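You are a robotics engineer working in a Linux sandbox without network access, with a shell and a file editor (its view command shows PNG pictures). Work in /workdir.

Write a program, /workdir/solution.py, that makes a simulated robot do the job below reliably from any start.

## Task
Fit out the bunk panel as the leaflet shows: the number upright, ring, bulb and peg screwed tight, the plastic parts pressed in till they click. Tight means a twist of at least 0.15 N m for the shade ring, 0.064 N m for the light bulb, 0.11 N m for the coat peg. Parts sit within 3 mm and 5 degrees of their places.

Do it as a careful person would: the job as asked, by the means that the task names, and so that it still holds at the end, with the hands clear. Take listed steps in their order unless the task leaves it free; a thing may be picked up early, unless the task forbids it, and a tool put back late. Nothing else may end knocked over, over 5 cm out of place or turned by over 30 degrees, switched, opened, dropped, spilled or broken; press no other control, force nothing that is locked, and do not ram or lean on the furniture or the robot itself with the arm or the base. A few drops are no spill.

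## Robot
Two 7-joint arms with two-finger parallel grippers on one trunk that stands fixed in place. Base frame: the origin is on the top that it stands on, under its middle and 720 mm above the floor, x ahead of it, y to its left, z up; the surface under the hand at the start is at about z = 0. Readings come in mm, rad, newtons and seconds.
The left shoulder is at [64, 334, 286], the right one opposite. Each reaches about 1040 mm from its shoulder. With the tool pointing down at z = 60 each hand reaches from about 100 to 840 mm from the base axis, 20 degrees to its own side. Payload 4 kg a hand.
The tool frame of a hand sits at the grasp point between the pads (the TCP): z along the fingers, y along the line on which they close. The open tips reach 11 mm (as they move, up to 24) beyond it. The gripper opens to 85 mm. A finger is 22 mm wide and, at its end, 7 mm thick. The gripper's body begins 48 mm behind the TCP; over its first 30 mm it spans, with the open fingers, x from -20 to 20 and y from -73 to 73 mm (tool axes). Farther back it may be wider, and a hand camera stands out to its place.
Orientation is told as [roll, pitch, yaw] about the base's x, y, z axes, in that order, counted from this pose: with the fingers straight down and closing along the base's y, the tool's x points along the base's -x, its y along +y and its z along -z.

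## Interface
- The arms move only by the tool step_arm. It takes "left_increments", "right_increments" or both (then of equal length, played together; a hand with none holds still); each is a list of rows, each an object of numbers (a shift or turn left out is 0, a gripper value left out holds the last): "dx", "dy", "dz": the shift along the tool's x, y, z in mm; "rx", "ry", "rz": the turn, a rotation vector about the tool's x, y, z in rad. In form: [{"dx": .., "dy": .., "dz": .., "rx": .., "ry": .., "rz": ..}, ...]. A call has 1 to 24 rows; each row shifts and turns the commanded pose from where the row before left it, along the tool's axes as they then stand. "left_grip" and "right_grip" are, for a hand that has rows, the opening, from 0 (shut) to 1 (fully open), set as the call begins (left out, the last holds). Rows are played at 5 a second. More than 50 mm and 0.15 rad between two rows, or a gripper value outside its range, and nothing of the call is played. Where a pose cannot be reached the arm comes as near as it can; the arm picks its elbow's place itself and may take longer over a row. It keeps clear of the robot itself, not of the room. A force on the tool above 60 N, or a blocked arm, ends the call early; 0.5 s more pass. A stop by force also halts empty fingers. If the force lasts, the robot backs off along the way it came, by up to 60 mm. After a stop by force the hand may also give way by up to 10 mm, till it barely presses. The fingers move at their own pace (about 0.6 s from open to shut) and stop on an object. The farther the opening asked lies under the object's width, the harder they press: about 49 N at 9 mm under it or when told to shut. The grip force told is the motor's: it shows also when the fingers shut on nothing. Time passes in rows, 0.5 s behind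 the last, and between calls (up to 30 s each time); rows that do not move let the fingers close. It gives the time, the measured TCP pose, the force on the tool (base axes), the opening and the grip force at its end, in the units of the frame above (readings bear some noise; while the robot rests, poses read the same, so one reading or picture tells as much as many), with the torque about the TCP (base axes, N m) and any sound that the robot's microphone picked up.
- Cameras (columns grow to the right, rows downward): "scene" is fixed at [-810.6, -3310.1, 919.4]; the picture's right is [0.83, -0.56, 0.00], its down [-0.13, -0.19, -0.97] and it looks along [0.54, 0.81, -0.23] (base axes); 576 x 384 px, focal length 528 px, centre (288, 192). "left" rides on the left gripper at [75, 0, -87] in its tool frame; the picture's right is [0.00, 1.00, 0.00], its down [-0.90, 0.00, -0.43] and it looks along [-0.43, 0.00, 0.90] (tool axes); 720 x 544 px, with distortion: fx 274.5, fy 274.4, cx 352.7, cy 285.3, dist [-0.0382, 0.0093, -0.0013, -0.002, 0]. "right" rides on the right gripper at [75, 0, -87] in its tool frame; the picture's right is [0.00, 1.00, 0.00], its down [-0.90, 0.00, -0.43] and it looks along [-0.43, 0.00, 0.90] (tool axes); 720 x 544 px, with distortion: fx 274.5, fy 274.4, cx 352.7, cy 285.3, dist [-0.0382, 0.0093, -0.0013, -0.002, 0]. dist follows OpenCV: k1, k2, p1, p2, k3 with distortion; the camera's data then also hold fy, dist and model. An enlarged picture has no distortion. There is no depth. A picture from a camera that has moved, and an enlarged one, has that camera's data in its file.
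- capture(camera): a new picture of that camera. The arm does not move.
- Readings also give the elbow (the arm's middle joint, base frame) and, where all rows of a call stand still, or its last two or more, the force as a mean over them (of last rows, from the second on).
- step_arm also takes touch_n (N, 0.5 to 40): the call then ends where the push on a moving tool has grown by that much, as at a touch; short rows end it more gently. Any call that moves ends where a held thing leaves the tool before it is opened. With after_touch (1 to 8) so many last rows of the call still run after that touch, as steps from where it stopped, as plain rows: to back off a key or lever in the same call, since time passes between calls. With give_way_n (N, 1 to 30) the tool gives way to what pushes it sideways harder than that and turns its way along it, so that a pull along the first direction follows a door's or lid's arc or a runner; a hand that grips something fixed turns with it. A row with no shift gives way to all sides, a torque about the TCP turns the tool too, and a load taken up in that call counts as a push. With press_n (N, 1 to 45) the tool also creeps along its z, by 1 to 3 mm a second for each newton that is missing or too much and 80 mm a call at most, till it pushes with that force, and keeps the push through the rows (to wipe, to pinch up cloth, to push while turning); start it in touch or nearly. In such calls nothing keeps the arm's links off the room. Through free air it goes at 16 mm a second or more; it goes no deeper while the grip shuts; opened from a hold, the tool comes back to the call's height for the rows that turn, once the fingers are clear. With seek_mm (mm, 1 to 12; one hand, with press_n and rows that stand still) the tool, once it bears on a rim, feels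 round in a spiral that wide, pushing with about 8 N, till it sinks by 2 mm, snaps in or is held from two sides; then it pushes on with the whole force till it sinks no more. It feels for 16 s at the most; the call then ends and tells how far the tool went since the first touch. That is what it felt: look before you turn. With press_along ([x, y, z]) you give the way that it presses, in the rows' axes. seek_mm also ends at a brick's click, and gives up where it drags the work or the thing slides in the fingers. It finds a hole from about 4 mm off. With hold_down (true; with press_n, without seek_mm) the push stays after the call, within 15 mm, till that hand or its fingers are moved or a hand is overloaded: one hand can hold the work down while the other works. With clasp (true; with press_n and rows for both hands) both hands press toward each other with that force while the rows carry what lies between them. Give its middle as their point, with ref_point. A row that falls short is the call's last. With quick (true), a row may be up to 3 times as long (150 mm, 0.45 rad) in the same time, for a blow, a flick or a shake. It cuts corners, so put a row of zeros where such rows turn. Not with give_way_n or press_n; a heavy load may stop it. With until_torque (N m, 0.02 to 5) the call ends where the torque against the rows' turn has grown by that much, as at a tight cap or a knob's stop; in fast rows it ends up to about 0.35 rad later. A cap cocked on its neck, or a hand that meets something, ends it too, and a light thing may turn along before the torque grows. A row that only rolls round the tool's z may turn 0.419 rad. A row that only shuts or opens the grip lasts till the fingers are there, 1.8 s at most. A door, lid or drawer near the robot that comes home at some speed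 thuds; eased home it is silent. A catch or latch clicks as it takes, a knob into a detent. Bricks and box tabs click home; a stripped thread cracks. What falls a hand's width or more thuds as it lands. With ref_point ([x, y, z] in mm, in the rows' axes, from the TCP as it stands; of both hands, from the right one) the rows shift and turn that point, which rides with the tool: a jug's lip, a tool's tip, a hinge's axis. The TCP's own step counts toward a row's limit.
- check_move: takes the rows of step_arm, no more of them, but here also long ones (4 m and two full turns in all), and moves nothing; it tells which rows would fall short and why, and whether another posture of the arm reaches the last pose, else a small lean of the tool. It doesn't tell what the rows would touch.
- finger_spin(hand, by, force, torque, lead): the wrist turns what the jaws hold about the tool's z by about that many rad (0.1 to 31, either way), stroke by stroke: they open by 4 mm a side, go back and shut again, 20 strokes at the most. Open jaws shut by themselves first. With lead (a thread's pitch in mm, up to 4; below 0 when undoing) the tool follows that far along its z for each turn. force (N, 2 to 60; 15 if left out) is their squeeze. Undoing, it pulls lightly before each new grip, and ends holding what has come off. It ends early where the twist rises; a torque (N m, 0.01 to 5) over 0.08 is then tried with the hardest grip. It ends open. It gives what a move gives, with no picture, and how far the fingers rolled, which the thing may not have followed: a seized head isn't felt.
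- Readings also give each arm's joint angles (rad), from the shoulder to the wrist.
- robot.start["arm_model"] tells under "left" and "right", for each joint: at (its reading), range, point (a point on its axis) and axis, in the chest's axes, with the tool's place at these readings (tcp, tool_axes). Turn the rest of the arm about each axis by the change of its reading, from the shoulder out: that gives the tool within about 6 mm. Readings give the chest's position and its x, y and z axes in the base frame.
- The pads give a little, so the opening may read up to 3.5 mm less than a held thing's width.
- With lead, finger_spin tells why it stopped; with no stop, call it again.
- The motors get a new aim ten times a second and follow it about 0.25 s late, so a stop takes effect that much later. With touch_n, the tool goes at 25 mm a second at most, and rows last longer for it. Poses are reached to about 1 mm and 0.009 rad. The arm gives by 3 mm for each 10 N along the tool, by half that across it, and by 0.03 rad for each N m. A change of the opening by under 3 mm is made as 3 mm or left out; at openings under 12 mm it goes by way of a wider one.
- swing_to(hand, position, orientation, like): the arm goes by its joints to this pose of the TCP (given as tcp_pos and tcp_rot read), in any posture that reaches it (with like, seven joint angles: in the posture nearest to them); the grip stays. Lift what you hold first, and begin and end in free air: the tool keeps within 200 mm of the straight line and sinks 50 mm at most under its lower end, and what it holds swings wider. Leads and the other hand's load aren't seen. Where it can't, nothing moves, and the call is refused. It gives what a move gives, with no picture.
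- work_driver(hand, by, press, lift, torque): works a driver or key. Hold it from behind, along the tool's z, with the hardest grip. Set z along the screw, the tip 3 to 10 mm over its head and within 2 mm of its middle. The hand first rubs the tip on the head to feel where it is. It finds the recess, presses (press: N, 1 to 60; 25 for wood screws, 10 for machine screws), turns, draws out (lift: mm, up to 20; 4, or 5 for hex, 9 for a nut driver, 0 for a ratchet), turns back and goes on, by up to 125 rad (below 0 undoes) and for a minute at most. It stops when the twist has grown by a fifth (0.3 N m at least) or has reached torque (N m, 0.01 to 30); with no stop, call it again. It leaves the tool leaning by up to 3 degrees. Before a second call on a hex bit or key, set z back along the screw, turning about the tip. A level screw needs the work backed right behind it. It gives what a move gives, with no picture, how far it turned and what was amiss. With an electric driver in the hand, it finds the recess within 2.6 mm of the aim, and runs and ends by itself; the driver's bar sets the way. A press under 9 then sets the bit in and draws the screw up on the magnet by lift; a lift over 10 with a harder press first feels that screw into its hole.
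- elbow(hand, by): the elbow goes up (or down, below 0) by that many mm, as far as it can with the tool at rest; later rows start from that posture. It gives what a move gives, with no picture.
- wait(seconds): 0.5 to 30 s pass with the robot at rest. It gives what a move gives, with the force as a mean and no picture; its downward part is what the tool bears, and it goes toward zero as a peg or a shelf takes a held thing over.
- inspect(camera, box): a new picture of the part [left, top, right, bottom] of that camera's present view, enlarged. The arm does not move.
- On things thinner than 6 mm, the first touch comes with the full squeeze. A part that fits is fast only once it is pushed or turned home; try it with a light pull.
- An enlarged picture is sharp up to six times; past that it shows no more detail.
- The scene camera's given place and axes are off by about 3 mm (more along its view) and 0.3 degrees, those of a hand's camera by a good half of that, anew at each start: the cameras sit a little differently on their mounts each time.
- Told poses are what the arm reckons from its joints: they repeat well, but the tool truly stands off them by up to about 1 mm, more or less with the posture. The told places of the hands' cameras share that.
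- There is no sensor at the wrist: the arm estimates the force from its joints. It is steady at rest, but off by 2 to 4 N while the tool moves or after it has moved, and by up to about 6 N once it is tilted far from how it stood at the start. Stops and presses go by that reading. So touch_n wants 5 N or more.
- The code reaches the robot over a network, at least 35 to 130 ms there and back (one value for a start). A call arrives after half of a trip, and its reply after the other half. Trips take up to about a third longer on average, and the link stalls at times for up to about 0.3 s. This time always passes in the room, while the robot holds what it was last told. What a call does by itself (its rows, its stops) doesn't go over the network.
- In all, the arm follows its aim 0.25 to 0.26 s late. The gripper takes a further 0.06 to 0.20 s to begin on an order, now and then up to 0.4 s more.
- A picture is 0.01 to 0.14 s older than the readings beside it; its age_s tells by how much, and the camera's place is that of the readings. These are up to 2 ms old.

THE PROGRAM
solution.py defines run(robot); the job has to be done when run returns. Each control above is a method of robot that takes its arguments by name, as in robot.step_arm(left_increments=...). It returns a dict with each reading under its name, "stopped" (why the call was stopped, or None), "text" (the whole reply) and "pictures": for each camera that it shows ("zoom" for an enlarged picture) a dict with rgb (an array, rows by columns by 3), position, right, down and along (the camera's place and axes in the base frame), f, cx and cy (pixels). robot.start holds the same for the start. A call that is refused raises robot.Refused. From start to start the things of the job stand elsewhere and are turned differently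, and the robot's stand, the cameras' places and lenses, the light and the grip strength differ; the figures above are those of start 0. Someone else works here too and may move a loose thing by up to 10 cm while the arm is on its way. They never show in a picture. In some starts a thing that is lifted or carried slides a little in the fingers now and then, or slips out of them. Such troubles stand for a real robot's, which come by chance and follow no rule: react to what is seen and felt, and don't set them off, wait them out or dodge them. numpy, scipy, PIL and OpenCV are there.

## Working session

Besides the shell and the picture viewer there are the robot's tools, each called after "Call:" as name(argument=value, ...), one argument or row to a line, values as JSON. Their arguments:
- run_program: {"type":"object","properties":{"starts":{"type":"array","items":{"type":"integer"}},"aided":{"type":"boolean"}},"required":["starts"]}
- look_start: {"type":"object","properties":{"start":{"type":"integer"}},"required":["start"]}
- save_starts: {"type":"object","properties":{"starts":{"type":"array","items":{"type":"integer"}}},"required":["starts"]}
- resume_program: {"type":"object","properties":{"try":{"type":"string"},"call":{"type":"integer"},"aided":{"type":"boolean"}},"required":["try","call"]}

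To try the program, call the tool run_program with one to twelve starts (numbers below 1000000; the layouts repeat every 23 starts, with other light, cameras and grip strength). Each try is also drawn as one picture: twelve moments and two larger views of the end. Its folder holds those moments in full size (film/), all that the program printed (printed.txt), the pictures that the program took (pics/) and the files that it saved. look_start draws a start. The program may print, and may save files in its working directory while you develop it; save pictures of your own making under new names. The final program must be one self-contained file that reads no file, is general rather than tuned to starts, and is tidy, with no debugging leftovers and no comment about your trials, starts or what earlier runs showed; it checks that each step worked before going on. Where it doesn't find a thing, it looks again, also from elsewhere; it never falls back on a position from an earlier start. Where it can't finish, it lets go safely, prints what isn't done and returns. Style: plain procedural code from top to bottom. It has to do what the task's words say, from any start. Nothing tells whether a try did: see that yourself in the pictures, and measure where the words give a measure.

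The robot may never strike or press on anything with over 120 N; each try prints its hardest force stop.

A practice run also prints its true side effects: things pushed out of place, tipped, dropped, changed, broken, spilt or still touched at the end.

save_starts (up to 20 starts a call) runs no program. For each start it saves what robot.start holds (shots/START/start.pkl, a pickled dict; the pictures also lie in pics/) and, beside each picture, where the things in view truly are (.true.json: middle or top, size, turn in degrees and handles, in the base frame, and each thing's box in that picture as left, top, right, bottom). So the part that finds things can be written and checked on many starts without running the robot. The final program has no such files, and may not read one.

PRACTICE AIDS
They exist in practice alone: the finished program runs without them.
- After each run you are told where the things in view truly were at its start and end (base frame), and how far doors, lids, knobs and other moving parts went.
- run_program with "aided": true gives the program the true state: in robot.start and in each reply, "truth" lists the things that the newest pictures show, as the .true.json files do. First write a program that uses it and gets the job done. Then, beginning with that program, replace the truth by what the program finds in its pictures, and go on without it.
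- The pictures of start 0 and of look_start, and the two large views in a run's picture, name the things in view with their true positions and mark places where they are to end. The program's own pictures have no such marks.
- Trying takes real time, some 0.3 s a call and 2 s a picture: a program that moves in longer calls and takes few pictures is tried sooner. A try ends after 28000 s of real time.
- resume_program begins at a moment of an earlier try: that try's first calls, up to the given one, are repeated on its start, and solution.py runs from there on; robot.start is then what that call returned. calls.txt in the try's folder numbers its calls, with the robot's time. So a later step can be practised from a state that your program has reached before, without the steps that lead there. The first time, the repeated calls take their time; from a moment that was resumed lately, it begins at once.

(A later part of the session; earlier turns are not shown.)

```bash
cd /workdir; cat src/f_look.py
```

```text
# ---------------------------------------------------------------- looking round

FOUND, SURE = 0.1, 0.25
IN_BLOCK = {"ledge": shift(0, 50, 4), BRACKETS[0]: shift(-70, -42, 4), BRACKETS[1]: shift(10, -42, 4)}
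STEADY = np.array([3, 3, 1.0, 0.003, 0.003, 0.03])


def sight_line(heading, elevation):
    return np.array([np.cos(heading) * np.cos(elevation), np.sin(heading) * np.cos(elevation), np.sin(elevation)])


def viewpoints(job, name, point, directions, span, hands=HANDS):
    """New hands and tool poses that see a thing at this point from `span` mm off, the best first."""
    options, around = [], point + circle(18, 0, corners=6)
    for rank, direction in enumerate(directions):
        eye = point + span * direction
        blocked = np.any([hidden(eye, around, model.solids, pose, 0.0)
                          for model, pose in [(FIXTURES, np.eye(4)), *scenery(job, name)]], axis=0).mean()
        facing = shift(*eye) @ turn(np.cross(Z, direction), 1 / np.sinc(np.arccos(direction[2]) / np.pi))
        for hand, roll in product(hands, np.radians(np.arange(0, 360, 30))):
            tool = facing @ turn(Z, roll) @ DOWN @ shift(*-job.mount[hand][:3, 3])
            if room_at(job, hand, tool, hand_spheres(85)) > 25:
                effort = np.abs(posture(job, hand, tool) - joints_now(job, hand)) @ [3, 2, 1, 2, 1, 1, 0.5]
                same = any(np.linalg.norm(earlier - eye) < 0.37 * span for earlier in job.eyes[-2:])
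                options.append((effort + 0.3 * rank + 25 * blocked + 20 * same, hand, tool))
    return [option[1:] for option in sorted(options, key=lambda option: option[0])]


def look_at(job, name, point, directions, span, margin):
    """A picture of what lies within `margin` mm of a point, from one of these directions."""
    for hand, tool in viewpoints(job, name, point, directions, span)[:1]:
        travel(job, hand, tool)
        return take_picture(job, hand, point[None], margin)
    raise Trouble(f"no place to look at the {name} from")


def survey(job, x=300):
    """Pictures of the whole table."""
    pictures = []
    for hand in HANDS:
        for y in (45, 305, 565):
            tool = PARKED[hand].copy()
            tool[:2, 3] = x, np.sign(tool[1, 3]) * y
            if room_at(job, hand, tool, hand_spheres(85)) > 25:
                travel(job, hand, tool)
                pictures.append(take_picture(job, hand))
    return pictures


def sighting(job, picture):
    """Points on the panel's edges and the pixels at which a picture shows them, or None."""
    panel, others, spread = SHAPES["panel"], scenery(job, "panel"), np.array([4, 4, 3, 0.01, 0.01, 0.01])
    guesses = [shift(*offset) @ job.places["panel"] for offset in (0 * X, 7 * X, -7 * X, 7 * Y, -7 * Y)]
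    pose, agreement = best_of(measure(panel, guess, [picture], spread, others, reach=7.0) for guess in guesses)
    points = visible_edges(panel, pose, picture, others)[0][::4]
    if agreement < 0.65 or len(points) < 60:
        return None
    return SimpleNamespace(picture=picture, points=points, pixels=project(picture, apply(pose, points)),
                           noise=0.3 * np.sqrt(len(points)) * picture.f / 250)


def calibrate(job, pictures):
    """Work out how the hands' cameras sit on their mounts, from views of the panel."""
    sightings, rough = list(filter(None, (sighting(job, picture) for picture in pictures))), job.places["panel"]

    def poses(values):
        errors = {hand: nudge(step * [1.5, 1.5, 1.5, 0.003, 0.003, 0.003])
                  for hand, step in zip(HANDS, values[:12].reshape(2, 6))}
        return errors, shift(*(rough[:2, 3] + values[12:14])) @ turn(Z, heading_of(rough) + values[14] / 100)

    def misfit(values):
        errors, panel = poses(values)
        misses = [values[:12], 0.1 * values[12:]]
        for seen in sightings:
            view = SimpleNamespace(pose=seen.picture.told @ errors[seen.picture.hand], f=seen.picture.f,
                                   centre=seen.picture.centre)
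            misses.append((project(view, apply(panel, seen.points)) - seen.pixels).ravel() / seen.noise)
        return np.concatenate(misses)

    job.camera_error, job.places["panel"] = poses(least_squares(misfit, np.zeros(15)).x)
    for picture in pictures:
        picture.pose = picture.told @ job.camera_error[picture.hand]


def calibration_views(job, hand):
    """Two pictures of the panel with the hand turned round in between."""
    directions = [Z] + [sight_line(heading, 1.3) for heading in (np.pi, np.pi / 2, -np.pi / 2)]
    tools = [tool for _, tool in viewpoints(job, "panel", job.places["panel"][:3, 3], directions, 280, [hand])]
    pictures = []
    for tool in tools[:1] + [tool for tool in tools if angle_between(tool, tools[0]) > 2.5][:1]:
        travel(job, hand, tool)
        pictures.append(take_picture(job, hand, apply(job.places["panel"], SHAPES["panel"].corners)))
    return pictures


def free_spots(pictures):
    """Points where these pictures show bare table all round."""
    spots = []
    for x in range(160, 560, 60):
        for y in range(-600, 601, 60):
            for picture in pictures:
                pixels = project(picture, np.vstack([circle(radius, 0, x, y) for radius in (25, 50)])).astype(int)
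                if np.all((pixels >= 0) & (pixels < picture.rgb.shape[1::-1])) and \
                        picture.colours["table"][pixels[:, 1], pixels[:, 0]].mean() > 0.9:
                    spots.append((x, y))
                    break
    return spots


def nearest_twin(name, pose, like):
    """Of the poses that look the same as this one, the nearest to `like`."""
    symmetry = SHAPES[name].symmetry
    twins = [pose @ turn(Z, 2 * np.pi * i / symmetry) for i in range(symmetry)]
    if name in MODULES:
        twins += [twin @ END_FOR_END for twin in twins]
    return min(twins, key=lambda twin: angle_between(twin, like))


def confirmed(job, name, pose, pictures):
    """The pose measured anew if these pictures show the thing about there, else None."""
    model, others = SHAPES[name], scenery(job, name)
    pose, agreement = measure(model, pose, pictures, STEADY, others)
    contrast = colour_contrast(model, pose, colour_views(model, pictures, others, level=1.0))
    return pose if agreement + min(contrast, 0.3) > 0.65 else None


def locate(job, name, pictures):
    """Search pictures for a thing and note its place. Tells whether it was found."""
    pose = None
    if name in IN_BLOCK and "block" in job.places:
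        pose = confirmed(job, name, job.places["block"] @ IN_BLOCK[name], pictures)
    if pose is None:
        spots = list(product(range(150, 700, 100), range(-500, 501, 100))) if name == "leaflet" else None
        pose, score = search(SHAPES[name], pictures, scenery(job, name), spots)
        if score < FOUND:
            return False
    job.places[name] = pose
    return True


def stock_block(job, pictures):
    """See which way round the block stands, and note the parts in its slots."""
    views = colour_views(SHAPES["ledge"], pictures, scenery(job), level=1.0)
    job.places["block"] = max((job.places["block"] @ turn(Z, yaw) for yaw in (0, np.pi)),
                              key=lambda side: colour_contrast(SHAPES["ledge"], side @ IN_BLOCK["ledge"], views))
    for name, slot in IN_BLOCK.items():
        pose = confirmed(job, name, job.places["block"] @ slot, pictures)
        job.places[name] = job.places["block"] @ slot if pose is None else pose


def first_look(job):
    """Park both arms, survey the table, calibrate the cameras and find everything."""
    for hand in sorted(HANDS, key=lambda hand: -abs(tool_pose(job, hand)[1, 3])):
        go(job, hand, raised(job, hand, tool_pose(job, hand), 340))
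        travel(job, hand, PARKED[hand])
    pictures = []
    for x in (300, 230, 370):
        pictures += survey(job, x)
        if all([locate(job, name, pictures) for name in ("leaflet", "panel", "block")][:2]):
            break
    else:
        raise Trouble("the panel was not found")
    for hand in HANDS:
        pictures += calibration_views(job, hand)
    for _ in range(2):
        calibrate(job, pictures)
    if locate(job, "block", pictures):
        stock_block(job, pictures)
    for name in SHAPES:
        if name not in job.places:
            locate(job, name, pictures)
    job.spots = free_spots(pictures)


# ---------------------------------------------------------------- reading marks

def face_shades(picture, pose, points):
    pixels = project(picture, apply(pose, points)).astype(np.float32)
    return cv2.remap(cv2.GaussianBlur(picture.rgb, (0, 0), 1.0), pixels, None, cv2.INTER_LINEAR)


def face_grid(half_x, half_y, z):
    x, y = np.meshgrid(np.arange(-half_x, half_x + 0.1, 0.5), np.arange(-half_y, half_y + 0.1, 0.5))
    return np.dstack([x, y, np.full(x.shape, z)])


def turned_by_number(pose, picture):
    """The tile's pose with its y pointing up the number, or None if the number can't be read."""
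    grid = face_grid(15, 15, 23)
    figure = np.zeros(grid.shape[:2], np.float32)
    cv2.fillPoly(figure, [np.rint(2 * SEVEN[:, :2] + 30).astype(np.int32)], 1)
    poses = [pose @ turn(Z, i * np.pi / 2) for i in range(4)]
    likeness = [np.corrcoef(face_shades(picture, p, grid)[..., 1].ravel(), figure.ravel())[0, 1] for p in poses]
    return poses[np.argmax(likeness)] if max(likeness) > 0.6 else None


def turned_by_face(pose, picture):
    """The module's pose with its z toward the marked end, or None if neither end shows well."""
    for end in (pose, pose @ END_FOR_END):
        if unit(picture.pose[:3, 3] - apply(end, 30 * Z)) @ end[:3, 2] > 0.45:
            shades = np.log(face_shades(picture, end, face_grid(7, 11, 30)) + 25)
            shades -= cv2.GaussianBlur(shades, (0, 0), 5)
            roughness = np.percentile(np.abs(shades).max(axis=2), 97)
            return end if roughness > 0.4 else end @ END_FOR_END
    return None


def leaning_in_stand(job, pose, picture):
    """The bulb's pose with the globe where it is and, if the stand is under it, the cap in the stand's hole."""
    stand, agreement = measure(SHAPES["stand"], job.places["stand"], [picture], STEADY, scenery(job, "stand"))
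    globe = apply(pose, GLOBE_AT)
    axis = unit(globe - apply(stand if agreement > 0.55 else job.places["stand"], 14.5 * Z))
    return about(globe, turn(np.cross(pose[:3, 2], axis))) @ pose if axis[2] > 0.95 else pose


def turned_by_plug(pose, picture):
    """The upright holder's pose turned as its square plug is, or None if the plug doesn't show well."""
    def sharpness(pose):
        points, normals, _ = visible_edges(SHAPES["holder"], pose, picture, ())
        low = points[:, 2] < 13
        pixels = project(picture, apply(pose, points[low]))
        strength = edge_strength(picture, pixels, normals[low], np.arange(-1.0, 2.0)).max(axis=1) if low.any() else 0
        return np.sum(strength / (strength + 15)) / (low.sum() + 3)

    poses = [pose @ turn(Z, yaw) for yaw in np.radians(np.arange(-45, 45))]
    scores = np.convolve(np.tile([sharpness(p) for p in poses], 3), np.hanning(7) / 3, "same")[90:180]
    return poses[scores.argmax()] if scores.max() > np.median(scores) + 0.12 else None
```

```bash
cd /workdir; cat src/h_handle.py
```

```text
# ---------------------------------------------------------------- finding a part again

def level_at(job, point):
    """The height of the top on which a loose part at this point lies."""
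    for base, half, top in (("panel", (150, 100), PANEL_TOP), ("block", (122, 72), 18.0)):
        if base in job.places and np.all(np.abs(apply(inverse(job.places[base]), point)[:2]) < half):
            return top
    return 0.0


def settled(job, name, pose):
    """The pose let down on the top under the part, if it seems to rest on that."""
    model = SHAPES[name]
    gap = apply(pose, model.corners)[:, 2].min() - level_at(job, apply(pose, model.middle))
    return shift(z=-gap) @ pose if abs(gap) < 2.5 else pose


def in_seat(job, name):
    """Whether a part stands sunk in its seat, some way at least."""
    pose, seat = job.places[name], job.places["panel"] @ SEATS[name][0]
    return (tilt(pose) < 0.2 and np.linalg.norm((pose - seat)[:2, 3]) < 5
            and pose[2, 3] < seat[2, 3] + sunk(job, name, seat) - 4)


def note_place(job, name, pose):
    """Note where a thing is. The fitted parts go with the panel."""
    for rider in job.fitted if name == "panel" else ():
        job.places[rider] = pose @ inverse(job.places[name]) @ job.places[rider]
    job.places[name] = pose


def seen_again(job, name, picture):
    """Measure a thing near its known place. Tells whether it is still there."""
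    model, old, others = SHAPES[name], job.places[name], scenery(job, name)
    middle, guesses = apply(old, model.middle), [old]
    if name not in IN_BLOCK or tilt(old) > 0.2:
        guesses.append(search(model, [picture], others, [middle[:2]], level_at(job, middle))[0])
    pose, agreement = best_of(measure(model, settled(job, name, guess), [picture], STEADY, others, reach=5.0)
                              for guess in guesses if guess is not None)
    there = agreement > 0.55 and np.linalg.norm(apply(pose, model.middle) - middle) < 30
    if there:
        job.places[name] = nearest_twin(name, pose, old)
    return there


def believable(job, name, pose):
    """1 for a pose at which a part rests on something, less where it would float, and 0 off the table or in it."""
    points = apply(pose, SHAPES[name].edges[:, 0])
    if not on_table(points) or points[:, 2].min() < -5:
        return 0.0
    return 1.0 if min(points[:, 2].min(), clearance(job, points, np.zeros(len(points)), [name])) < 5 else 0.6


def best_match(job, name, pictures, expected=None):
    """Where views from several sides show a thing, lying anyhow or standing in its seat. Gives a pose and a score.

    Views that were aimed at an expected pose say less about places far from it.
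    """
    model, others = SHAPES[name], scenery(job, name, *(job.fitted if name == "panel" else ()))
    found = [search(model, pictures, others)]
    if name in SEATS:
        seat = job.places["panel"] @ SEATS[name][0]
        guesses = [shift(z=z) @ seat for z in np.arange(0, sunk(job, name, seat), 5)]
        guesses += [] if expected is None else [expected]
        found += [(pose, 0.85 * score * believable(job, name, pose))
                  for pose, score in search_in_space(model, pictures, others, guesses)]
    if expected is not None:
        found = [(pose, score / 2 if score and distance(pose, expected) > 170 else score) for pose, score in found]
    return best_of(found)


def found_near(job, name, pose):
    """Look for a thing round this pose, from three sides. Tells whether it was found."""
    point = apply(pose, SHAPES[name].middle) * [1, 1, 0] + 30 * Z
    directions = [Z] + [sight_line(heading, 1.05) for heading in np.arange(8) * np.pi / 4]
    pictures = [look_at(job, name, point, directions, 270, 170) for _ in range(3)]
    found, score = best_match(job, name, pictures, pose)
    in_slot = name in IN_BLOCK and score > 0 and tilt(found) < 0.2 and confirmed(job, name, found, pictures) is not None
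    sure = in_slot or score > SURE - 0.025 * job.setbacks
    if sure:
        note_place(job, name, nearest_twin(name, found, pose))
    return sure


def find_again(job, name):
    """Look for a thing round its last known place, and failing that all over the table."""
    if name != "frame":
        job.read.discard(name)
    if name in job.places and found_near(job, name, job.places[name]):
        return
    for x in (300, 230, 370):
        pose, score = best_match(job, name, survey(job, x))
        if score > FOUND / 2 and found_near(job, name, pose):
            return
    raise Trouble(f"the {name} was not found")


def look_from_aside(job, name):
    """Learn from a low view which end of a module is its face, or how the holder's plug is turned."""
    pose = job.places[name]
    headings = np.arctan2(pose[1, 2], pose[0, 2]) + np.array([0, 0.4, -0.4] if name in MODULES else [0, 0.8, 1.6, 2.4])
    directions = [sight_line(heading + back, elevation) for elevation in (0.75, 0.87, 1.0)
                  for heading in headings for back in (0, np.pi)]
    picture = look_at(job, name, apply(pose, (15 if name in MODULES else 8) * Z), directions, 200, 50)
    if not seen_again(job, name, picture):
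        return find_again(job, name)
    turned = (turned_by_face if name in MODULES else turned_by_plug)(job.places[name], picture)
    if turned is not None:
        job.places[name] = turned
        job.read.add(name)


# ---------------------------------------------------------------- taking a part

def ways_out(job, name):
    """Shifts that would slide a loose part away from what stands round it, the most promising first."""
    pose, model = job.places[name], SHAPES[name]
    middle, outline, ways = apply(pose, model.middle), apply(pose, model.edges[::3, 0]), []
    level, radii = level_at(job, middle), np.zeros(len(outline))
    for heading in np.arange(16) * np.pi / 8 if clearance(job, outline, radii, [name]) > -4 else ():
        way = 60 * sight_line(heading, 0)
        rooms = [clearance(job, outline + share * way, radii, [name, "panel", "block"] if level else [name])
                 for share in np.linspace(0, 1, 7)]
        if min(rooms) > min(rooms[0], 2) - 1.5 and on_table(outline + 1.5 * way):
            to_bare_spot = min((np.linalg.norm((middle + way)[:2] - spot) for spot in job.spots), default=0)
            from_before = min(np.linalg.norm(middle + way - before) for before in job.cornered[name])
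            over_edge = level_at(job, middle + 1.3 * way) != level
            ways.append((way, np.mean(rooms) - 0.2 * to_bare_spot + from_before - 25 * over_edge))
    return [way for way, _ in leading(ways, 16)]


def drag(job, name):
    """Draw a part that the fingers can't get round into the open, with their shut tips pressed on its top."""
    pose, model = job.places[name], SHAPES[name]
    plumb = apply(pose, model.middle) + np.arange(60)[:, None] * Z
    top = plumb[np.flatnonzero(outside(model, apply(inverse(pose), plumb)) < 1).max(initial=0)]
    tools = [(hand, shift(*top + 11 * np.sin(lean) * Z) @ turn(Z, yaw) @ turn(Y, lean) @ DOWN @ shift(z=-tip_reach(0)))
             for hand, yaw, lean in product(HANDS, np.arange(12) * np.pi / 6, (0, 0.35, -0.35, 0.7, -0.7))]
    for way in ways_out(job, name):
        costs = [sum(awkwardness(job, hand, shift(*share * way) @ tool, (0,), name) for share in (0, 0.5, 1))
                 + 3 * lean_of(tool) for hand, tool in tools]
        if min(costs) < np.inf:
            hand, tool = tools[np.argmin(costs)]
            travel(job, hand, tool @ shift(z=-APPROACH))
            set_fingers(job, hand, 0)
            go(job, hand, shift(z=8) @ tool, pace=15)
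            move(job, hand, shift(z=-6) @ tool, pace=3, touch_n=6)
            move(job, hand, shift(*way) @ tool_pose(job, hand), pace=4, press_n=7,
                 press_along=(tool[:3, :3].T @ -Z).tolist())
            job.places[name] = shift(*way) @ pose
            go(job, hand, shift(z=20) @ tool_pose(job, hand), pace=8)
            return back_off(job, hand)


def approach(job, name):
    """Bring a hand before a part, ready to take it. Gives the plan."""
    for _ in range(7):
        for needed in (name, "stand") if name == "bulb" else (name,):
            if needed not in job.places:
                find_again(job, needed)
        if name == "holder" and in_seat(job, name):
            job.places[name][:3, :3] = job.places["panel"][:3, :3]
            job.read.add(name)
        pose = job.places[name]
        unread = abs(pose[2, 2]) < 0.7 if name in MODULES else name == "holder" and tilt(pose) < 0.2
        if unread and name not in job.read:
            look_from_aside(job, name)
            continue
        plan = plan_fitting(job, name, pose) or plan_staging(job, name, pose)
        if plan is None:
            job.cornered.setdefault(name, []).append(apply(pose, SHAPES[name].middle))
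            if len(job.cornered[name]) > 1:
                drag(job, name)
            raise Trouble(f"no way to take the {name}")
        travel(job, plan.hand, pose @ plan.grip @ shift(z=-APPROACH))
        picture = take_picture(job, plan.hand, apply(pose, SHAPES[name].corners), 20)
        if not seen_again(job, name, picture):
            find_again(job, name)
            continue
        found = job.places[name]
        if name == "tile" and tilt(found) < 0.2:
            found = turned_by_number(found, picture)
        if name in MODULES and abs(found[2, 2]) > 0.7:
            found = turned_by_face(found, picture)
        if name == "bulb" and tilt(found) < 0.3:
            found = leaning_in_stand(job, found, picture)
        if name == "holder" and max(tilt(pose), tilt(found)) < 0.2:
            found[:3, :3] = pose[:3, :3]
        if found is None:
            raise Trouble(f"the marks on the {name} could not be read")
        job.places[name] = found
        if distance(pose, found) < 8 and angle_between(pose, found) < 0.2:
            return plan
    raise Trouble(f"the {name} could not be lined up")


def back_off(job, hand):
    go(job, hand, tool_pose(job, hand) @ shift(z=-APPROACH), pace=15)


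def holding(job):
    held = job.held
    return (held is not None and abs(finger_gap(job, held.hand) - held.width) < 2.5
            and job.readings[held.hand + "_grip_force"] > 4)


def held_pose(job):
    return tool_pose(job, job.held.hand) @ inverse(job.held.grip)


def sunk(job, name, pose):
    """How far a part at this pose has to rise to come clear of other things."""
    outline = np.vstack([SHAPES[name].edges[:, 0], SHAPES[name].corners])
    points = apply(pose, np.vstack([outline, outline * Z]))
    return next((z for z in range(99) if clearance(job, points + (z + 1) * Z, np.zeros(len(points)), [name]) > 0.9), 0)


def lift(job, height):
    """Draw the held part straight up till it is this far clear."""
    hand = job.held.hand
    go(job, hand, shift(z=sunk(job, job.held.name, held_pose(job)) + height) @ tool_pose(job, hand), pace=8)


def take(job, name, plan):
    """Close the fingers on a part and lift it."""
    hand, pose = plan.hand, job.places[name]
    tool = pose @ plan.grip
    move(job, hand, tool @ shift(z=5 - APPROACH), opening=plan.opening)
    stopped = move(job, hand, tool, pace=5, touch_n=9)["stopped"]
    if not stopped:
        set_fingers(job, hand, plan.width - (6 if name == "bulb" else 12))
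    if stopped or abs(finger_gap(job, hand) - plan.width) > 3.5:
        set_fingers(job, hand, plan.opening)
        go(job, hand, tool @ shift(z=-APPROACH), pace=15)
        raise Trouble(f"the fingers missed the {name}")
    job.held = SimpleNamespace(name=name, hand=hand, width=finger_gap(job, hand), origin=job.places.pop(name),
                               grip=inverse(pose) @ tool_pose(job, hand))
    job.at_work = name
    lift(job, 20)


# ---------------------------------------------------------------- placing a part

IN_FINGERS = np.array([3, 0.5, 2.5, 0.02, 0.1, 0.02])


def still_held(job):
    if not holding(job):
        raise Trouble(f"the {job.held.name} slipped out")


def measure_held(job, picture):
    """Measure how the held part sits in the fingers, where it may have slid or swivelled.

    A globe looks the same at any slant, so a fit of the bulb counts the more, the more of its cap shows.
    """
    held, others = job.held, scenery(job)
    model, tool, expected = SHAPES[held.name], tool_pose(job, held.hand), held_pose(job)
    pads = apply(expected, GRIPPING[held.name].sides[0][0][:3, 3])

    def shown(pose):
        return visible_edges(model, pose, picture, others)[2].sum() + 1 if held.name == "bulb" else 1

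    def fitted(guess, share, doubt):
        pose, agreement = measure(model, guess, [picture], IN_FINGERS * share, others, axes=tool, reach=7.0 * share)
        return pose, agreement * min(1.1, shown(pose) / shown(expected)) - doubt

    found = [fitted(expected, share, 0.0) for share in (0.4, 1.0)]
    if max(score for _, score in found) < 0.6:
        slips = [about(pads, turn(tool[:3, 1], swivel)) for swivel in (-0.6, -0.4, -0.2, 0.2, 0.4, 0.6)]
        slips += [shift(*(x * tool[:3, 0] + z * tool[:3, 2])) for x in (-14, -7, 0, 7, 14) for z in (0, 7, 14)]
        found += [fitted(slip @ expected, 1.0, 0.15) for slip in slips]
    pose, score = best_of(found + [fitted(shift(z=-slide) @ expected, 0.4, 0.04) for slide in (3, 6, 9, 12, 15)])
    if score < 0.3:
        raise Trouble(f"the {held.name} was not seen in the fingers")
    held.grip = inverse(pose) @ tool


def assembly(job):
    """A model of the panel with the parts that are fitted."""
    parts = [(SHAPES[name], inverse(job.places["panel"]) @ job.places[name]) for name in ("panel", *job.fitted)]
    edges = [model.edges @ pose[:3, :3].T + np.outer([1, 0, 0, 0], pose[:3, 3]) for model, pose in parts]
    return SimpleNamespace(edges=np.vstack(edges), middle=SHAPES["panel"].middle,
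                           solids=[solid(apply(pose, body.points)) for model, pose in parts for body in model.solids])


def measure_base(job, base, picture, slack):
    """Measure the panel or the stand, which may be about `slack` mm off its known place."""
    model, riders = (assembly(job), job.fitted) if base == "panel" else (SHAPES[base], [])
    others = scenery(job, base, *riders) + ([(SHAPES[job.held.name], held_pose(job))] if job.held else [])
    level = shift(*job.places[base][:2, 3]) @ turn(Z, heading_of(job.places[base]))
    spread = np.array([slack, slack, 0.8, 0.002, 0.002, slack / 200])
    pose, agreement = measure(model, level, [picture], spread, others, reach=1 + 2 * slack)
    if agreement < 0.45:
        job.doubted.add(base)
        raise Trouble(f"the {base} was not seen")
    note_place(job, base, pose)


def line_up(job, base, seats, height):
    """Hold the part this high over one of its seats, as a picture shows both. Gives that seat's pose."""
    held = job.held

    def tool_for(seat):
        return shift(z=height) @ base_pose(job, base) @ seat @ held.grip

    seat = seats[0]
    for _ in range(4):
        travel(job, held.hand, tool_for(seat))
        still_held(job)
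        corners = SHAPES[held.name].corners
        picture = take_picture(job, held.hand, np.vstack([apply(held_pose(job), corners),
                                                          apply(base_pose(job, base) @ seat, corners)]), 35)
        measure_held(job, picture)
        if base is not None:
            measure_base(job, base, take_picture(job, held.hand) if base == "panel" else picture, 4.0)
            measure_base(job, base, picture, 0.7)
        here = tool_pose(job, held.hand)
        seat = min(seats, key=lambda seat: angle_between(here, tool_for(seat))
                   + 10 * (posture(job, held.hand, tool_for(seat)) is None))
        if distance(here, tool_for(seat)) < 4 and angle_between(here, tool_for(seat)) < 0.08:
            return base_pose(job, base) @ seat
    raise Trouble(f"the {held.name} could not be lined up")


def hover(job, goal, height):
    """Hold the part this high over its goal, as exactly as the arm can."""
    tool = shift(z=height) @ goal @ job.held.grip
    for slack in (0.2, 1.2):
        if distance(tool_pose(job, job.held.hand), tool) > slack:
            move(job, job.held.hand, tool, pace=4)


def height_over(job, goal):
    return held_pose(job)[2, 3] - goal[2, 3]


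def lower(job, length):
    """Lower the held part by this much, or till it bears."""
    hand = job.held.hand
    move(job, hand, shift(z=-length) @ tool_pose(job, hand), pace=2.5, touch_n=7)


def press(job, hand, force, rows=6, **options):
    """Push straight down with this force."""
    along = tool_pose(job, hand)[:3, :3].T @ -Z
    play(job, hand, [{}] * rows, press_n=force, press_along=along.tolist(), **(options or {"give_way_n": 3}))


def bring_down(job, base, seats, height):
    """Bring the held part down to this height over one of its seats, or till it bears there. Gives that seat's pose.

    Where it sticks on the way or meets the rim of a hole, a light push or a search by feel lets it in.
    """
    held = job.held
    rim = max(sunk(job, held.name, base_pose(job, base) @ seats[0]), 4)
    bearing = THREADS[held.name].start if held.name in THREADS and base == "panel" else max(height, 0)
    for askew in (0, 0, 4, -4, 8, -8) if held.name == "holder" and base else (0, 0, 0):
        goal = line_up(job, base, seats, rim + 8)
        hover(job, goal @ turn(Z, np.radians(askew)), rim + 2)
        lower(job, height_over(job, goal) - height)
        still_held(job)
        if rim > 6 and height_over(job, goal) > bearing + 2.5:
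            press(job, held.hand, 12)
            if height_over(job, goal) > rim - 2.5:
                press(job, held.hand, 10, seek_mm=4)
            press(job, held.hand, 3, 4)
        if bearing - 6 < height_over(job, goal) < max(rim - 2.5, 6):
            return goal
        go(job, held.hand, shift(z=rim + 8 - height_over(job, goal)) @ tool_pose(job, held.hand), pace=5)
    raise Trouble(f"the {held.name} met something")


def let_go(job, spare):
    """Open the fingers, note where the part is left, and back off."""
    held = job.held
    job.places[held.name], job.held = held_pose(job), None
    set_fingers(job, held.hand, held.width + spare)
    back_off(job, held.hand)


def set_down(job, base, seat):
    """Stand or lay the held part at this pose on the stand or, with no base, on the table."""
    name, goal = job.held.name, bring_down(job, base, [seat], -1)
    if height_over(job, goal) > 4:
        lower(job, height_over(job, goal) + 1)
    let_go(job, 18)
    job.places[name] = goal
```

```bash
cd /workdir; cat src/a_head.py src/c_vision.py; cat /tmp/t7.py /tmp/t8.py /tmp/expo.py
```

```text
"""Fit out the bunk panel as the leaflet shows.

Lengths are in mm and angles in rad. A pose is a 4 x 4 matrix in the base frame.
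Each part is modelled by convex solids and is found by matching that model to pictures from the
hand cameras. A part is stood upright where needed, taken from above and measured in the fingers
before it is pressed or screwed home.
"""
from functools import lru_cache
from itertools import islice, product
from types import SimpleNamespace

import cv2
import numpy as np
from scipy.optimize import least_squares
from scipy.spatial import ConvexHull
from scipy.spatial.distance import cdist
from scipy.spatial.transform import Rotation

X, Y, Z = np.eye(3)
HANDS = ("left", "right")


class Trouble(Exception):
    """A step did not go as planned."""


# ---------------------------------------------------------------- poses

def shift(x=0.0, y=0.0, z=0.0):
    pose = np.eye(4)
    pose[:3, 3] = x, y, z
    return pose


def turn(axis, angle=1.0):
    pose = np.eye(4)
    pose[:3, :3] = cv2.Rodrigues(np.asarray(axis, float) * angle)[0]
    return pose


def about(point, rotation):
    """The same rotation, but about this point."""
    return shift(*point) @ rotation @ shift(*-point)


def inverse(pose):
    return np.linalg.inv(pose)


def apply(pose, points):
    return np.asarray(points, float) @ pose[:3, :3].T + pose[:3, 3]


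def unit(vector):
    return vector / np.maximum(np.linalg.norm(vector, axis=-1, keepdims=True), 1e-9)


def rotation_between(a, b):
    """The rotation vector, in the axes of a, that turns pose a into pose b."""
    return Rotation.from_matrix(a[:3, :3].T @ b[:3, :3]).as_rotvec()


def distance(a, b):
    return float(np.linalg.norm(a[:3, 3] - b[:3, 3]))


def angle_between(a, b):
    return float(np.arccos(np.clip((np.sum(a[:3, :3] * b[:3, :3]) - 1) / 2, -1, 1)))


def heading_of(pose):
    return np.arctan2(pose[1, 0], pose[0, 0])


def between(a, b, share):
    """The pose part of the way along the straight move from a to b."""
    return shift(*((b[:3, 3] - a[:3, 3]) * share)) @ a @ turn(rotation_between(a, b), share)


def wrap(angle):
    return (angle + np.pi) % (2 * np.pi) - np.pi


def nudge(step):
    """A pose from a shift and a rotation vector."""
    return shift(*step[:3]) @ turn(step[3:])


DOWN = turn(Y, np.pi)


# ---------------------------------------------------------------- pictures

def project(picture, points):
    local = (points - picture.pose[:3, 3]) @ picture.pose[:3, :3]
    return picture.f * local[..., :2] / np.maximum(local[..., 2:], 5.0) + picture.centre


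def on_level(picture, pixel, height):
    """Where the ray through a pixel meets the level at this height."""
    ray = picture.pose[:3, :3] @ np.r_[(np.asarray(pixel) - picture.centre) / picture.f, 1.0]
    return picture.pose[:3, 3] + ray * (height - picture.pose[2, 3]) / min(ray[2], -0.05)


def camera_pose(data):
    pose = np.eye(4)
    pose[:3] = np.column_stack([data["right"], data["down"], data["along"], data["position"]])
    return pose


def lens_of(data):
    return SimpleNamespace(size=np.array(data["rgb"].shape[1::-1], float), f=data["f"],
                           centre=np.array([data["cx"], data["cy"]]))


def take_picture(job, hand, points=None, margin=0.0):
    """An undistorted picture from a hand: its whole view, or enlarged round these points."""
    lens = job.lenses[hand]
    size = lens.size
    low, high = np.zeros(2), size
    if points is not None:
        view = SimpleNamespace(pose=tool_pose(job, hand) @ job.mount[hand], f=lens.f, centre=lens.centre)
        pixels = np.clip(project(view, np.vstack([points + s * margin * a for a in (X, Y) for s in (-1, 1)])), 0, size)
        half = size / 2 * np.clip(np.max(np.ptp(pixels, axis=0) / size) * 1.1, 0.18, 1)
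        middle = np.clip((pixels.min(axis=0) + pixels.max(axis=0)) / 2, half, size - half)
        low, high = middle - half, middle + half
    data = job.robot.inspect(camera=hand, box=[int(v) for v in (*low, *high)])["pictures"]["zoom"]
    told = camera_pose(data)
    job.eyes.append(told[:3, 3])
    return SimpleNamespace(rgb=np.asarray(data["rgb"], np.float32), f=data["f"], told=told, hand=hand,
                           centre=np.array([data["cx"], data["cy"]]) - 0.5, pose=told @ job.camera_error[hand],
                           tool=told @ inverse(job.mount[hand]), gripper=gripper_solids(finger_gap(job, hand)),
                           colours=None)


def paint(mask, pixels, value):
    corners = cv2.convexHull(np.clip(pixels * 8, -1e6, 1e6).round().astype(np.int32))
    cv2.fillConvexPoly(mask, corners, value, shift=3)


def paint_solids(mask, picture, solids, pose, value):
    for body in solids:
        points = apply(pose, body.points)
        ahead = (points - picture.pose[:3, 3]) @ picture.pose[:3, 2] > 5
        if ahead.sum() > 2:
            paint(mask, project(picture, points[ahead]), value)


# ---------------------------------------------------------------- measuring by edges

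def hidden(eye, points, solids, pose, swell):
    """Which points these solids, grown by `swell` mm, hide from the eye."""
    eye, points = apply(inverse(pose), eye), apply(inverse(pose), points)
    result = np.zeros(len(points), bool)
    for body in solids:
        height = body.planes[:, :3] @ eye + body.planes[:, 3] - swell
        rate = (points - eye) @ body.planes[:, :3].T
        crossing = -height / np.where(np.abs(rate) < 1e-9, 1e-9, rate)
        enters = np.where(rate < 0, crossing, 0).max(axis=1)
        leaves = np.where(rate >= 0, crossing, 1).min(axis=1)
        result |= enters < np.minimum(leaves, 1)
    return result


def visible_edges(model, pose, picture, others):
    """Points on the model's edges that the picture shows, the edges' normals there, and weights."""
    points, along, first, second = model.edges.transpose(1, 0, 2)
    eye = picture.pose[:3, 3]
    sight = unit(apply(inverse(pose), eye) - points)
    facing_first, facing_second = np.sum(sight * first, axis=1), np.sum(sight * second, axis=1)
    bend = np.sum(first * second, axis=1)
    outline, drawn = facing_first * facing_second < 0, bend > 0.99995
    inner = ((bend < 0.85) | drawn) & (facing_first > 0.1) & (facing_second > 0.1)
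    chosen = np.flatnonzero(outline | inner)
    places = apply(pose, points[chosen])
    pixels = project(picture, places)
    keep = np.all((pixels > 6) & (pixels < np.array(picture.rgb.shape[1::-1]) - 6), axis=1)
    chosen, places = chosen[keep], places[keep]
    beside = apply(pose, points[chosen] + 0.3 * unit(first[chosen] + second[chosen]))
    keep = ~hidden(eye, beside, model.solids, pose, 0.0)
    keep &= ~hidden(eye, places, picture.gripper, picture.tool, 0.8)
    for other, other_pose in others:
        keep &= ~hidden(eye, beside, other.solids, other_pose, 0.1)
    chosen, places = chosen[keep], places[keep]
    tangent = unit(project(picture, apply(pose, points[chosen] + along[chosen])) - project(picture, places))
    return points[chosen], tangent[:, ::-1] * [1, -1], np.where(outline | drawn, 1.0, 0.5)[chosen]


def edge_strength(picture, pixels, normals, offsets):
    """The change of colour across each edge point, at these offsets along its normal."""
    def colours(across):
        total = 0
        for along in (-3, -1.5, 0, 1.5, 3):
            at = (pixels + along * normals[:, ::-1] * [1, -1])[:, None] + across[:, None] * normals[:, None]
            total += cv2.remap(picture.rgb, at.astype(np.float32), None, cv2.INTER_LINEAR,
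                               borderMode=cv2.BORDER_REPLICATE)
        return total / 5
    return np.linalg.norm(colours(offsets + 1.0) - colours(offsets - 1.0), axis=2)


def match_edges(model, pose, picture, others, reach):
    """Pair the model's visible edge points with the picture's edges within `reach` mm."""
    points, normals, weights = visible_edges(model, pose, picture, others)
    if len(points) < 5:
        return None
    places = apply(pose, points)
    pixels = project(picture, places)
    scale = picture.f / np.median((places - picture.pose[:3, 3]) @ picture.pose[:3, 2])
    span = max(reach * scale, 2.0)
    offsets = np.linspace(-span, span, 41)
    strength = edge_strength(picture, pixels, normals, offsets)
    before, here, after = strength[:, :-2], strength[:, 1:-1], strength[:, 2:]
    worth = ((here >= before) & (here > after)) * here / (here + 25) * np.exp(-2 * (offsets[1:-1] / span) ** 2)
    best = np.arange(len(points)), worth.argmax(axis=1)
    fine = (after[best] - before[best]) / np.maximum(4 * here[best] - 2 * before[best] - 2 * after[best], 1e-6)
    found = offsets[1:-1][best[1]] + np.clip(fine, -0.5, 0.5) * (offsets[1] - offsets[0])
    clear = (worth[best] > 0) * here[best] ** 2 / (here[best] ** 2 + 10 ** 2)
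    return SimpleNamespace(picture=picture, points=points, normals=normals, weights=weights, clear=clear, scale=scale,
                           span=span, strength=strength, level=np.sum(pixels * normals, axis=1), found=found)


def edge_shift(match, pose):
    """How many pixels each matched point moves along its normal when the model takes this pose."""
    return np.sum(project(match.picture, apply(pose, match.points)) * match.normals, axis=1) - match.level


def measure(model, pose, pictures, spread, others=(), axes=np.eye(4), reach=4.0):
    """Fit a model's edges to pictures.

    `spread` tells how far the given pose may be off, in shift and turn about these axes.
    Gives the pose and the share of the model's edges that the pictures bear out.
    """
    frame = axes.copy()
    frame[:3, 3] = apply(pose, model.middle)

    def posed(step):
        return frame @ nudge(step * spread) @ inverse(frame) @ pose

    def linearised(step, within):
        matches = [m for m in (match_edges(model, posed(step), p, others, within) for p in pictures) if m]
        probes = [posed(step + 0.01 * e) for e in np.eye(6)]
        return matches, [np.column_stack([edge_shift(m, probe) for probe in probes]) / 0.01 for m in matches]

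    step = np.zeros(6)
    matches, slopes = linearised(step, reach)
    random = np.random.default_rng(0)
    for width in (0.8, 0.4, 0.2, 0.1):
        trials = step + width * random.normal(size=(500, 6)) * np.linspace(0, 1, 500)[:, None] ** 0.3
        score = -0.003 * np.sum(trials ** 2, axis=1)
        for m, slope in zip(matches, slopes):
            soft = cv2.GaussianBlur(m.strength / (m.strength + 25), (0, 1), 0.3 + 2.5 * width)
            index = np.clip(np.rint(20 + 20 * trials @ slope.T / m.span), 0, 40).astype(int)
            score += soft[np.arange(len(soft)), index] @ m.weights / sum(k.weights.sum() for k in matches)
        step = trials[score.argmax()]
    agreement = 0.0
    for within in (reach / 2.5, 1.0, 0.8):
        matches, slopes = linearised(step, within)
        if not matches:
            return pose, 0.0
        slope = np.vstack([s / m.scale for m, s in zip(matches, slopes)])
        wanted = np.concatenate([m.found / m.scale for m in matches])
        trust = np.concatenate([m.weights * m.clear for m in matches])
        noise = np.concatenate([np.full(len(m.found), max(0.3, 0.8 / m.scale, within / 3)) for m in matches])
        change = np.zeros(6)
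        for _ in range(6):
            closeness = 1 / (1 + ((wanted - slope @ change) / noise) ** 2)
            weight = trust * closeness ** 2 / noise ** 2
            change = np.linalg.solve(slope.T * weight @ slope + np.eye(6), slope.T @ (weight * wanted) - step)
        step = step + change
        agreement = float(trust @ closeness / sum(m.weights.sum() for m in matches))
    return posed(step), agreement
exec(open('/tmp/h1.py').read().split("def held_cases")[0])
def like(pose,picture,sig):
    grid=face_grid(15,15,23); figure=np.zeros(grid.shape[:2],np.float32)
    cv2.fillPoly(figure,[np.rint(2*SEVEN[:,:2]+30).astype(np.int32)],1)
    hp=(lambda a:a-cv2.GaussianBlur(a,(0,0),sig)) if sig else (lambda a:a)
    return np.array([np.corrcoef(hp(face_shades(picture,pose@turn(Z,i*np.pi/2),grid)[...,1]).ravel(),hp(figure).ravel())[0,1] for i in range(4)])
R=[]
for d in sorted(glob.glob('runs/02[38]_*')+glob.glob('runs/03[34]_*')):
    J=run_job(d,0)
    for l in open(d+'/log.txt'):
        m=re.match(r'\[(\d+) \d+\] seen_again tile True .*-> \(([^)]*)\)',l)
        if m:
            pose=parse(m[2])
            if tilt(pose)>0.2: continue
            p=run_pic(d,int(m[1]),85.2,J); r=[like(pose,p,s) for s in (0,12,8,5)]
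            R.append((d[-3:],m[1],[x.argmax() for x in r],[np.sort(x)[::-1][:2] for x in r]))
print(len(R),'disagree',[(a,b) for a,b,c,_ in R if len(set(c))>1])
A=np.array([r[3] for r in R])
for k,s in enumerate((0,12,8,5)): print(s,'best',np.percentile(A[:,k,0],[0,5,15,50]),'second',np.percentile(A[:,k,1],[50,95,100]))
for r in sorted(R,key=lambda r:r[3][2][0])[:4]: print(r)
exec(open('/tmp/h1.py').read().split("def held_cases")[0])
R=[]
for d in sorted(glob.glob('runs/02[138]_*')+glob.glob('runs/03[34]_*')):
    J=run_job(d,0)
    for l in open(d+'/log.txt'):
        m=re.match(r'\[(\d+) \d+\] seen_again (\w+) module True .*-> \(([^)]*)\)',l)
        if m:
            pose=parse(m[3]); p=run_pic(d,int(m[1]),85.2,J)
            for end in (pose,pose@END_FOR_END):
                c=unit(p.pose[:3,3]-apply(end,30*Z))@end[:3,2]
                if c>0.45:
                    raw=face_shades(p,end,face_grid(7,11,30)); s=np.log(raw+25); s-=cv2.GaussianBlur(s,(0,0),5)
                    R.append((d[-3:],int(m[1]),m[2],float(np.percentile(np.abs(s).max(axis=2),97)),c,abs(pose[2,2])>0.7,raw))
pickle.dump(R,open('/tmp/faces.pkl','wb'))
for name in ('orange','blue','black'):
    v=np.sort([r[3] for r in R if r[2]==name]); lo=v[v<0.3]; hi=v[v>=0.3]
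    print(name,len(lo),'blank top',lo[-6:].round(2),'median',np.median(lo).round(2),len(hi),'marked low',hi[:8].round(2),'median',np.median(hi).round(2))
import cv2,numpy as np,glob,re,os,sys
rows={}
for f in glob.glob('shots/*/pics/*_left.png')+glob.glob('runs/*/pics/000_left.png'):
    s=int(re.search(r'(?:shots/|start)(\d+)',f)[1])
    if s in rows: continue
    r=[]
    for h in ('left','right'):
        m=cv2.imread(f.replace('left',h))
        if m is None: break
        r+=[int(m.mean()),int(100*(m.min(axis=2)>250).mean()),int(np.percentile(m,95))]
    if len(r)==6: rows[s]=r
A=np.array(list(rows.values())); print(len(rows),'starts; pct of mean left',np.percentile(A[:,0],[0,5,50,95,100]),'right',np.percentile(A[:,3],[0,5,50,95,100]))
for s,r in sorted(rows.items()):
    if r[1]>9 or r[4]>9 or r[2]<185 or r[5]<185: print(s,'layout',s%23,r)
```

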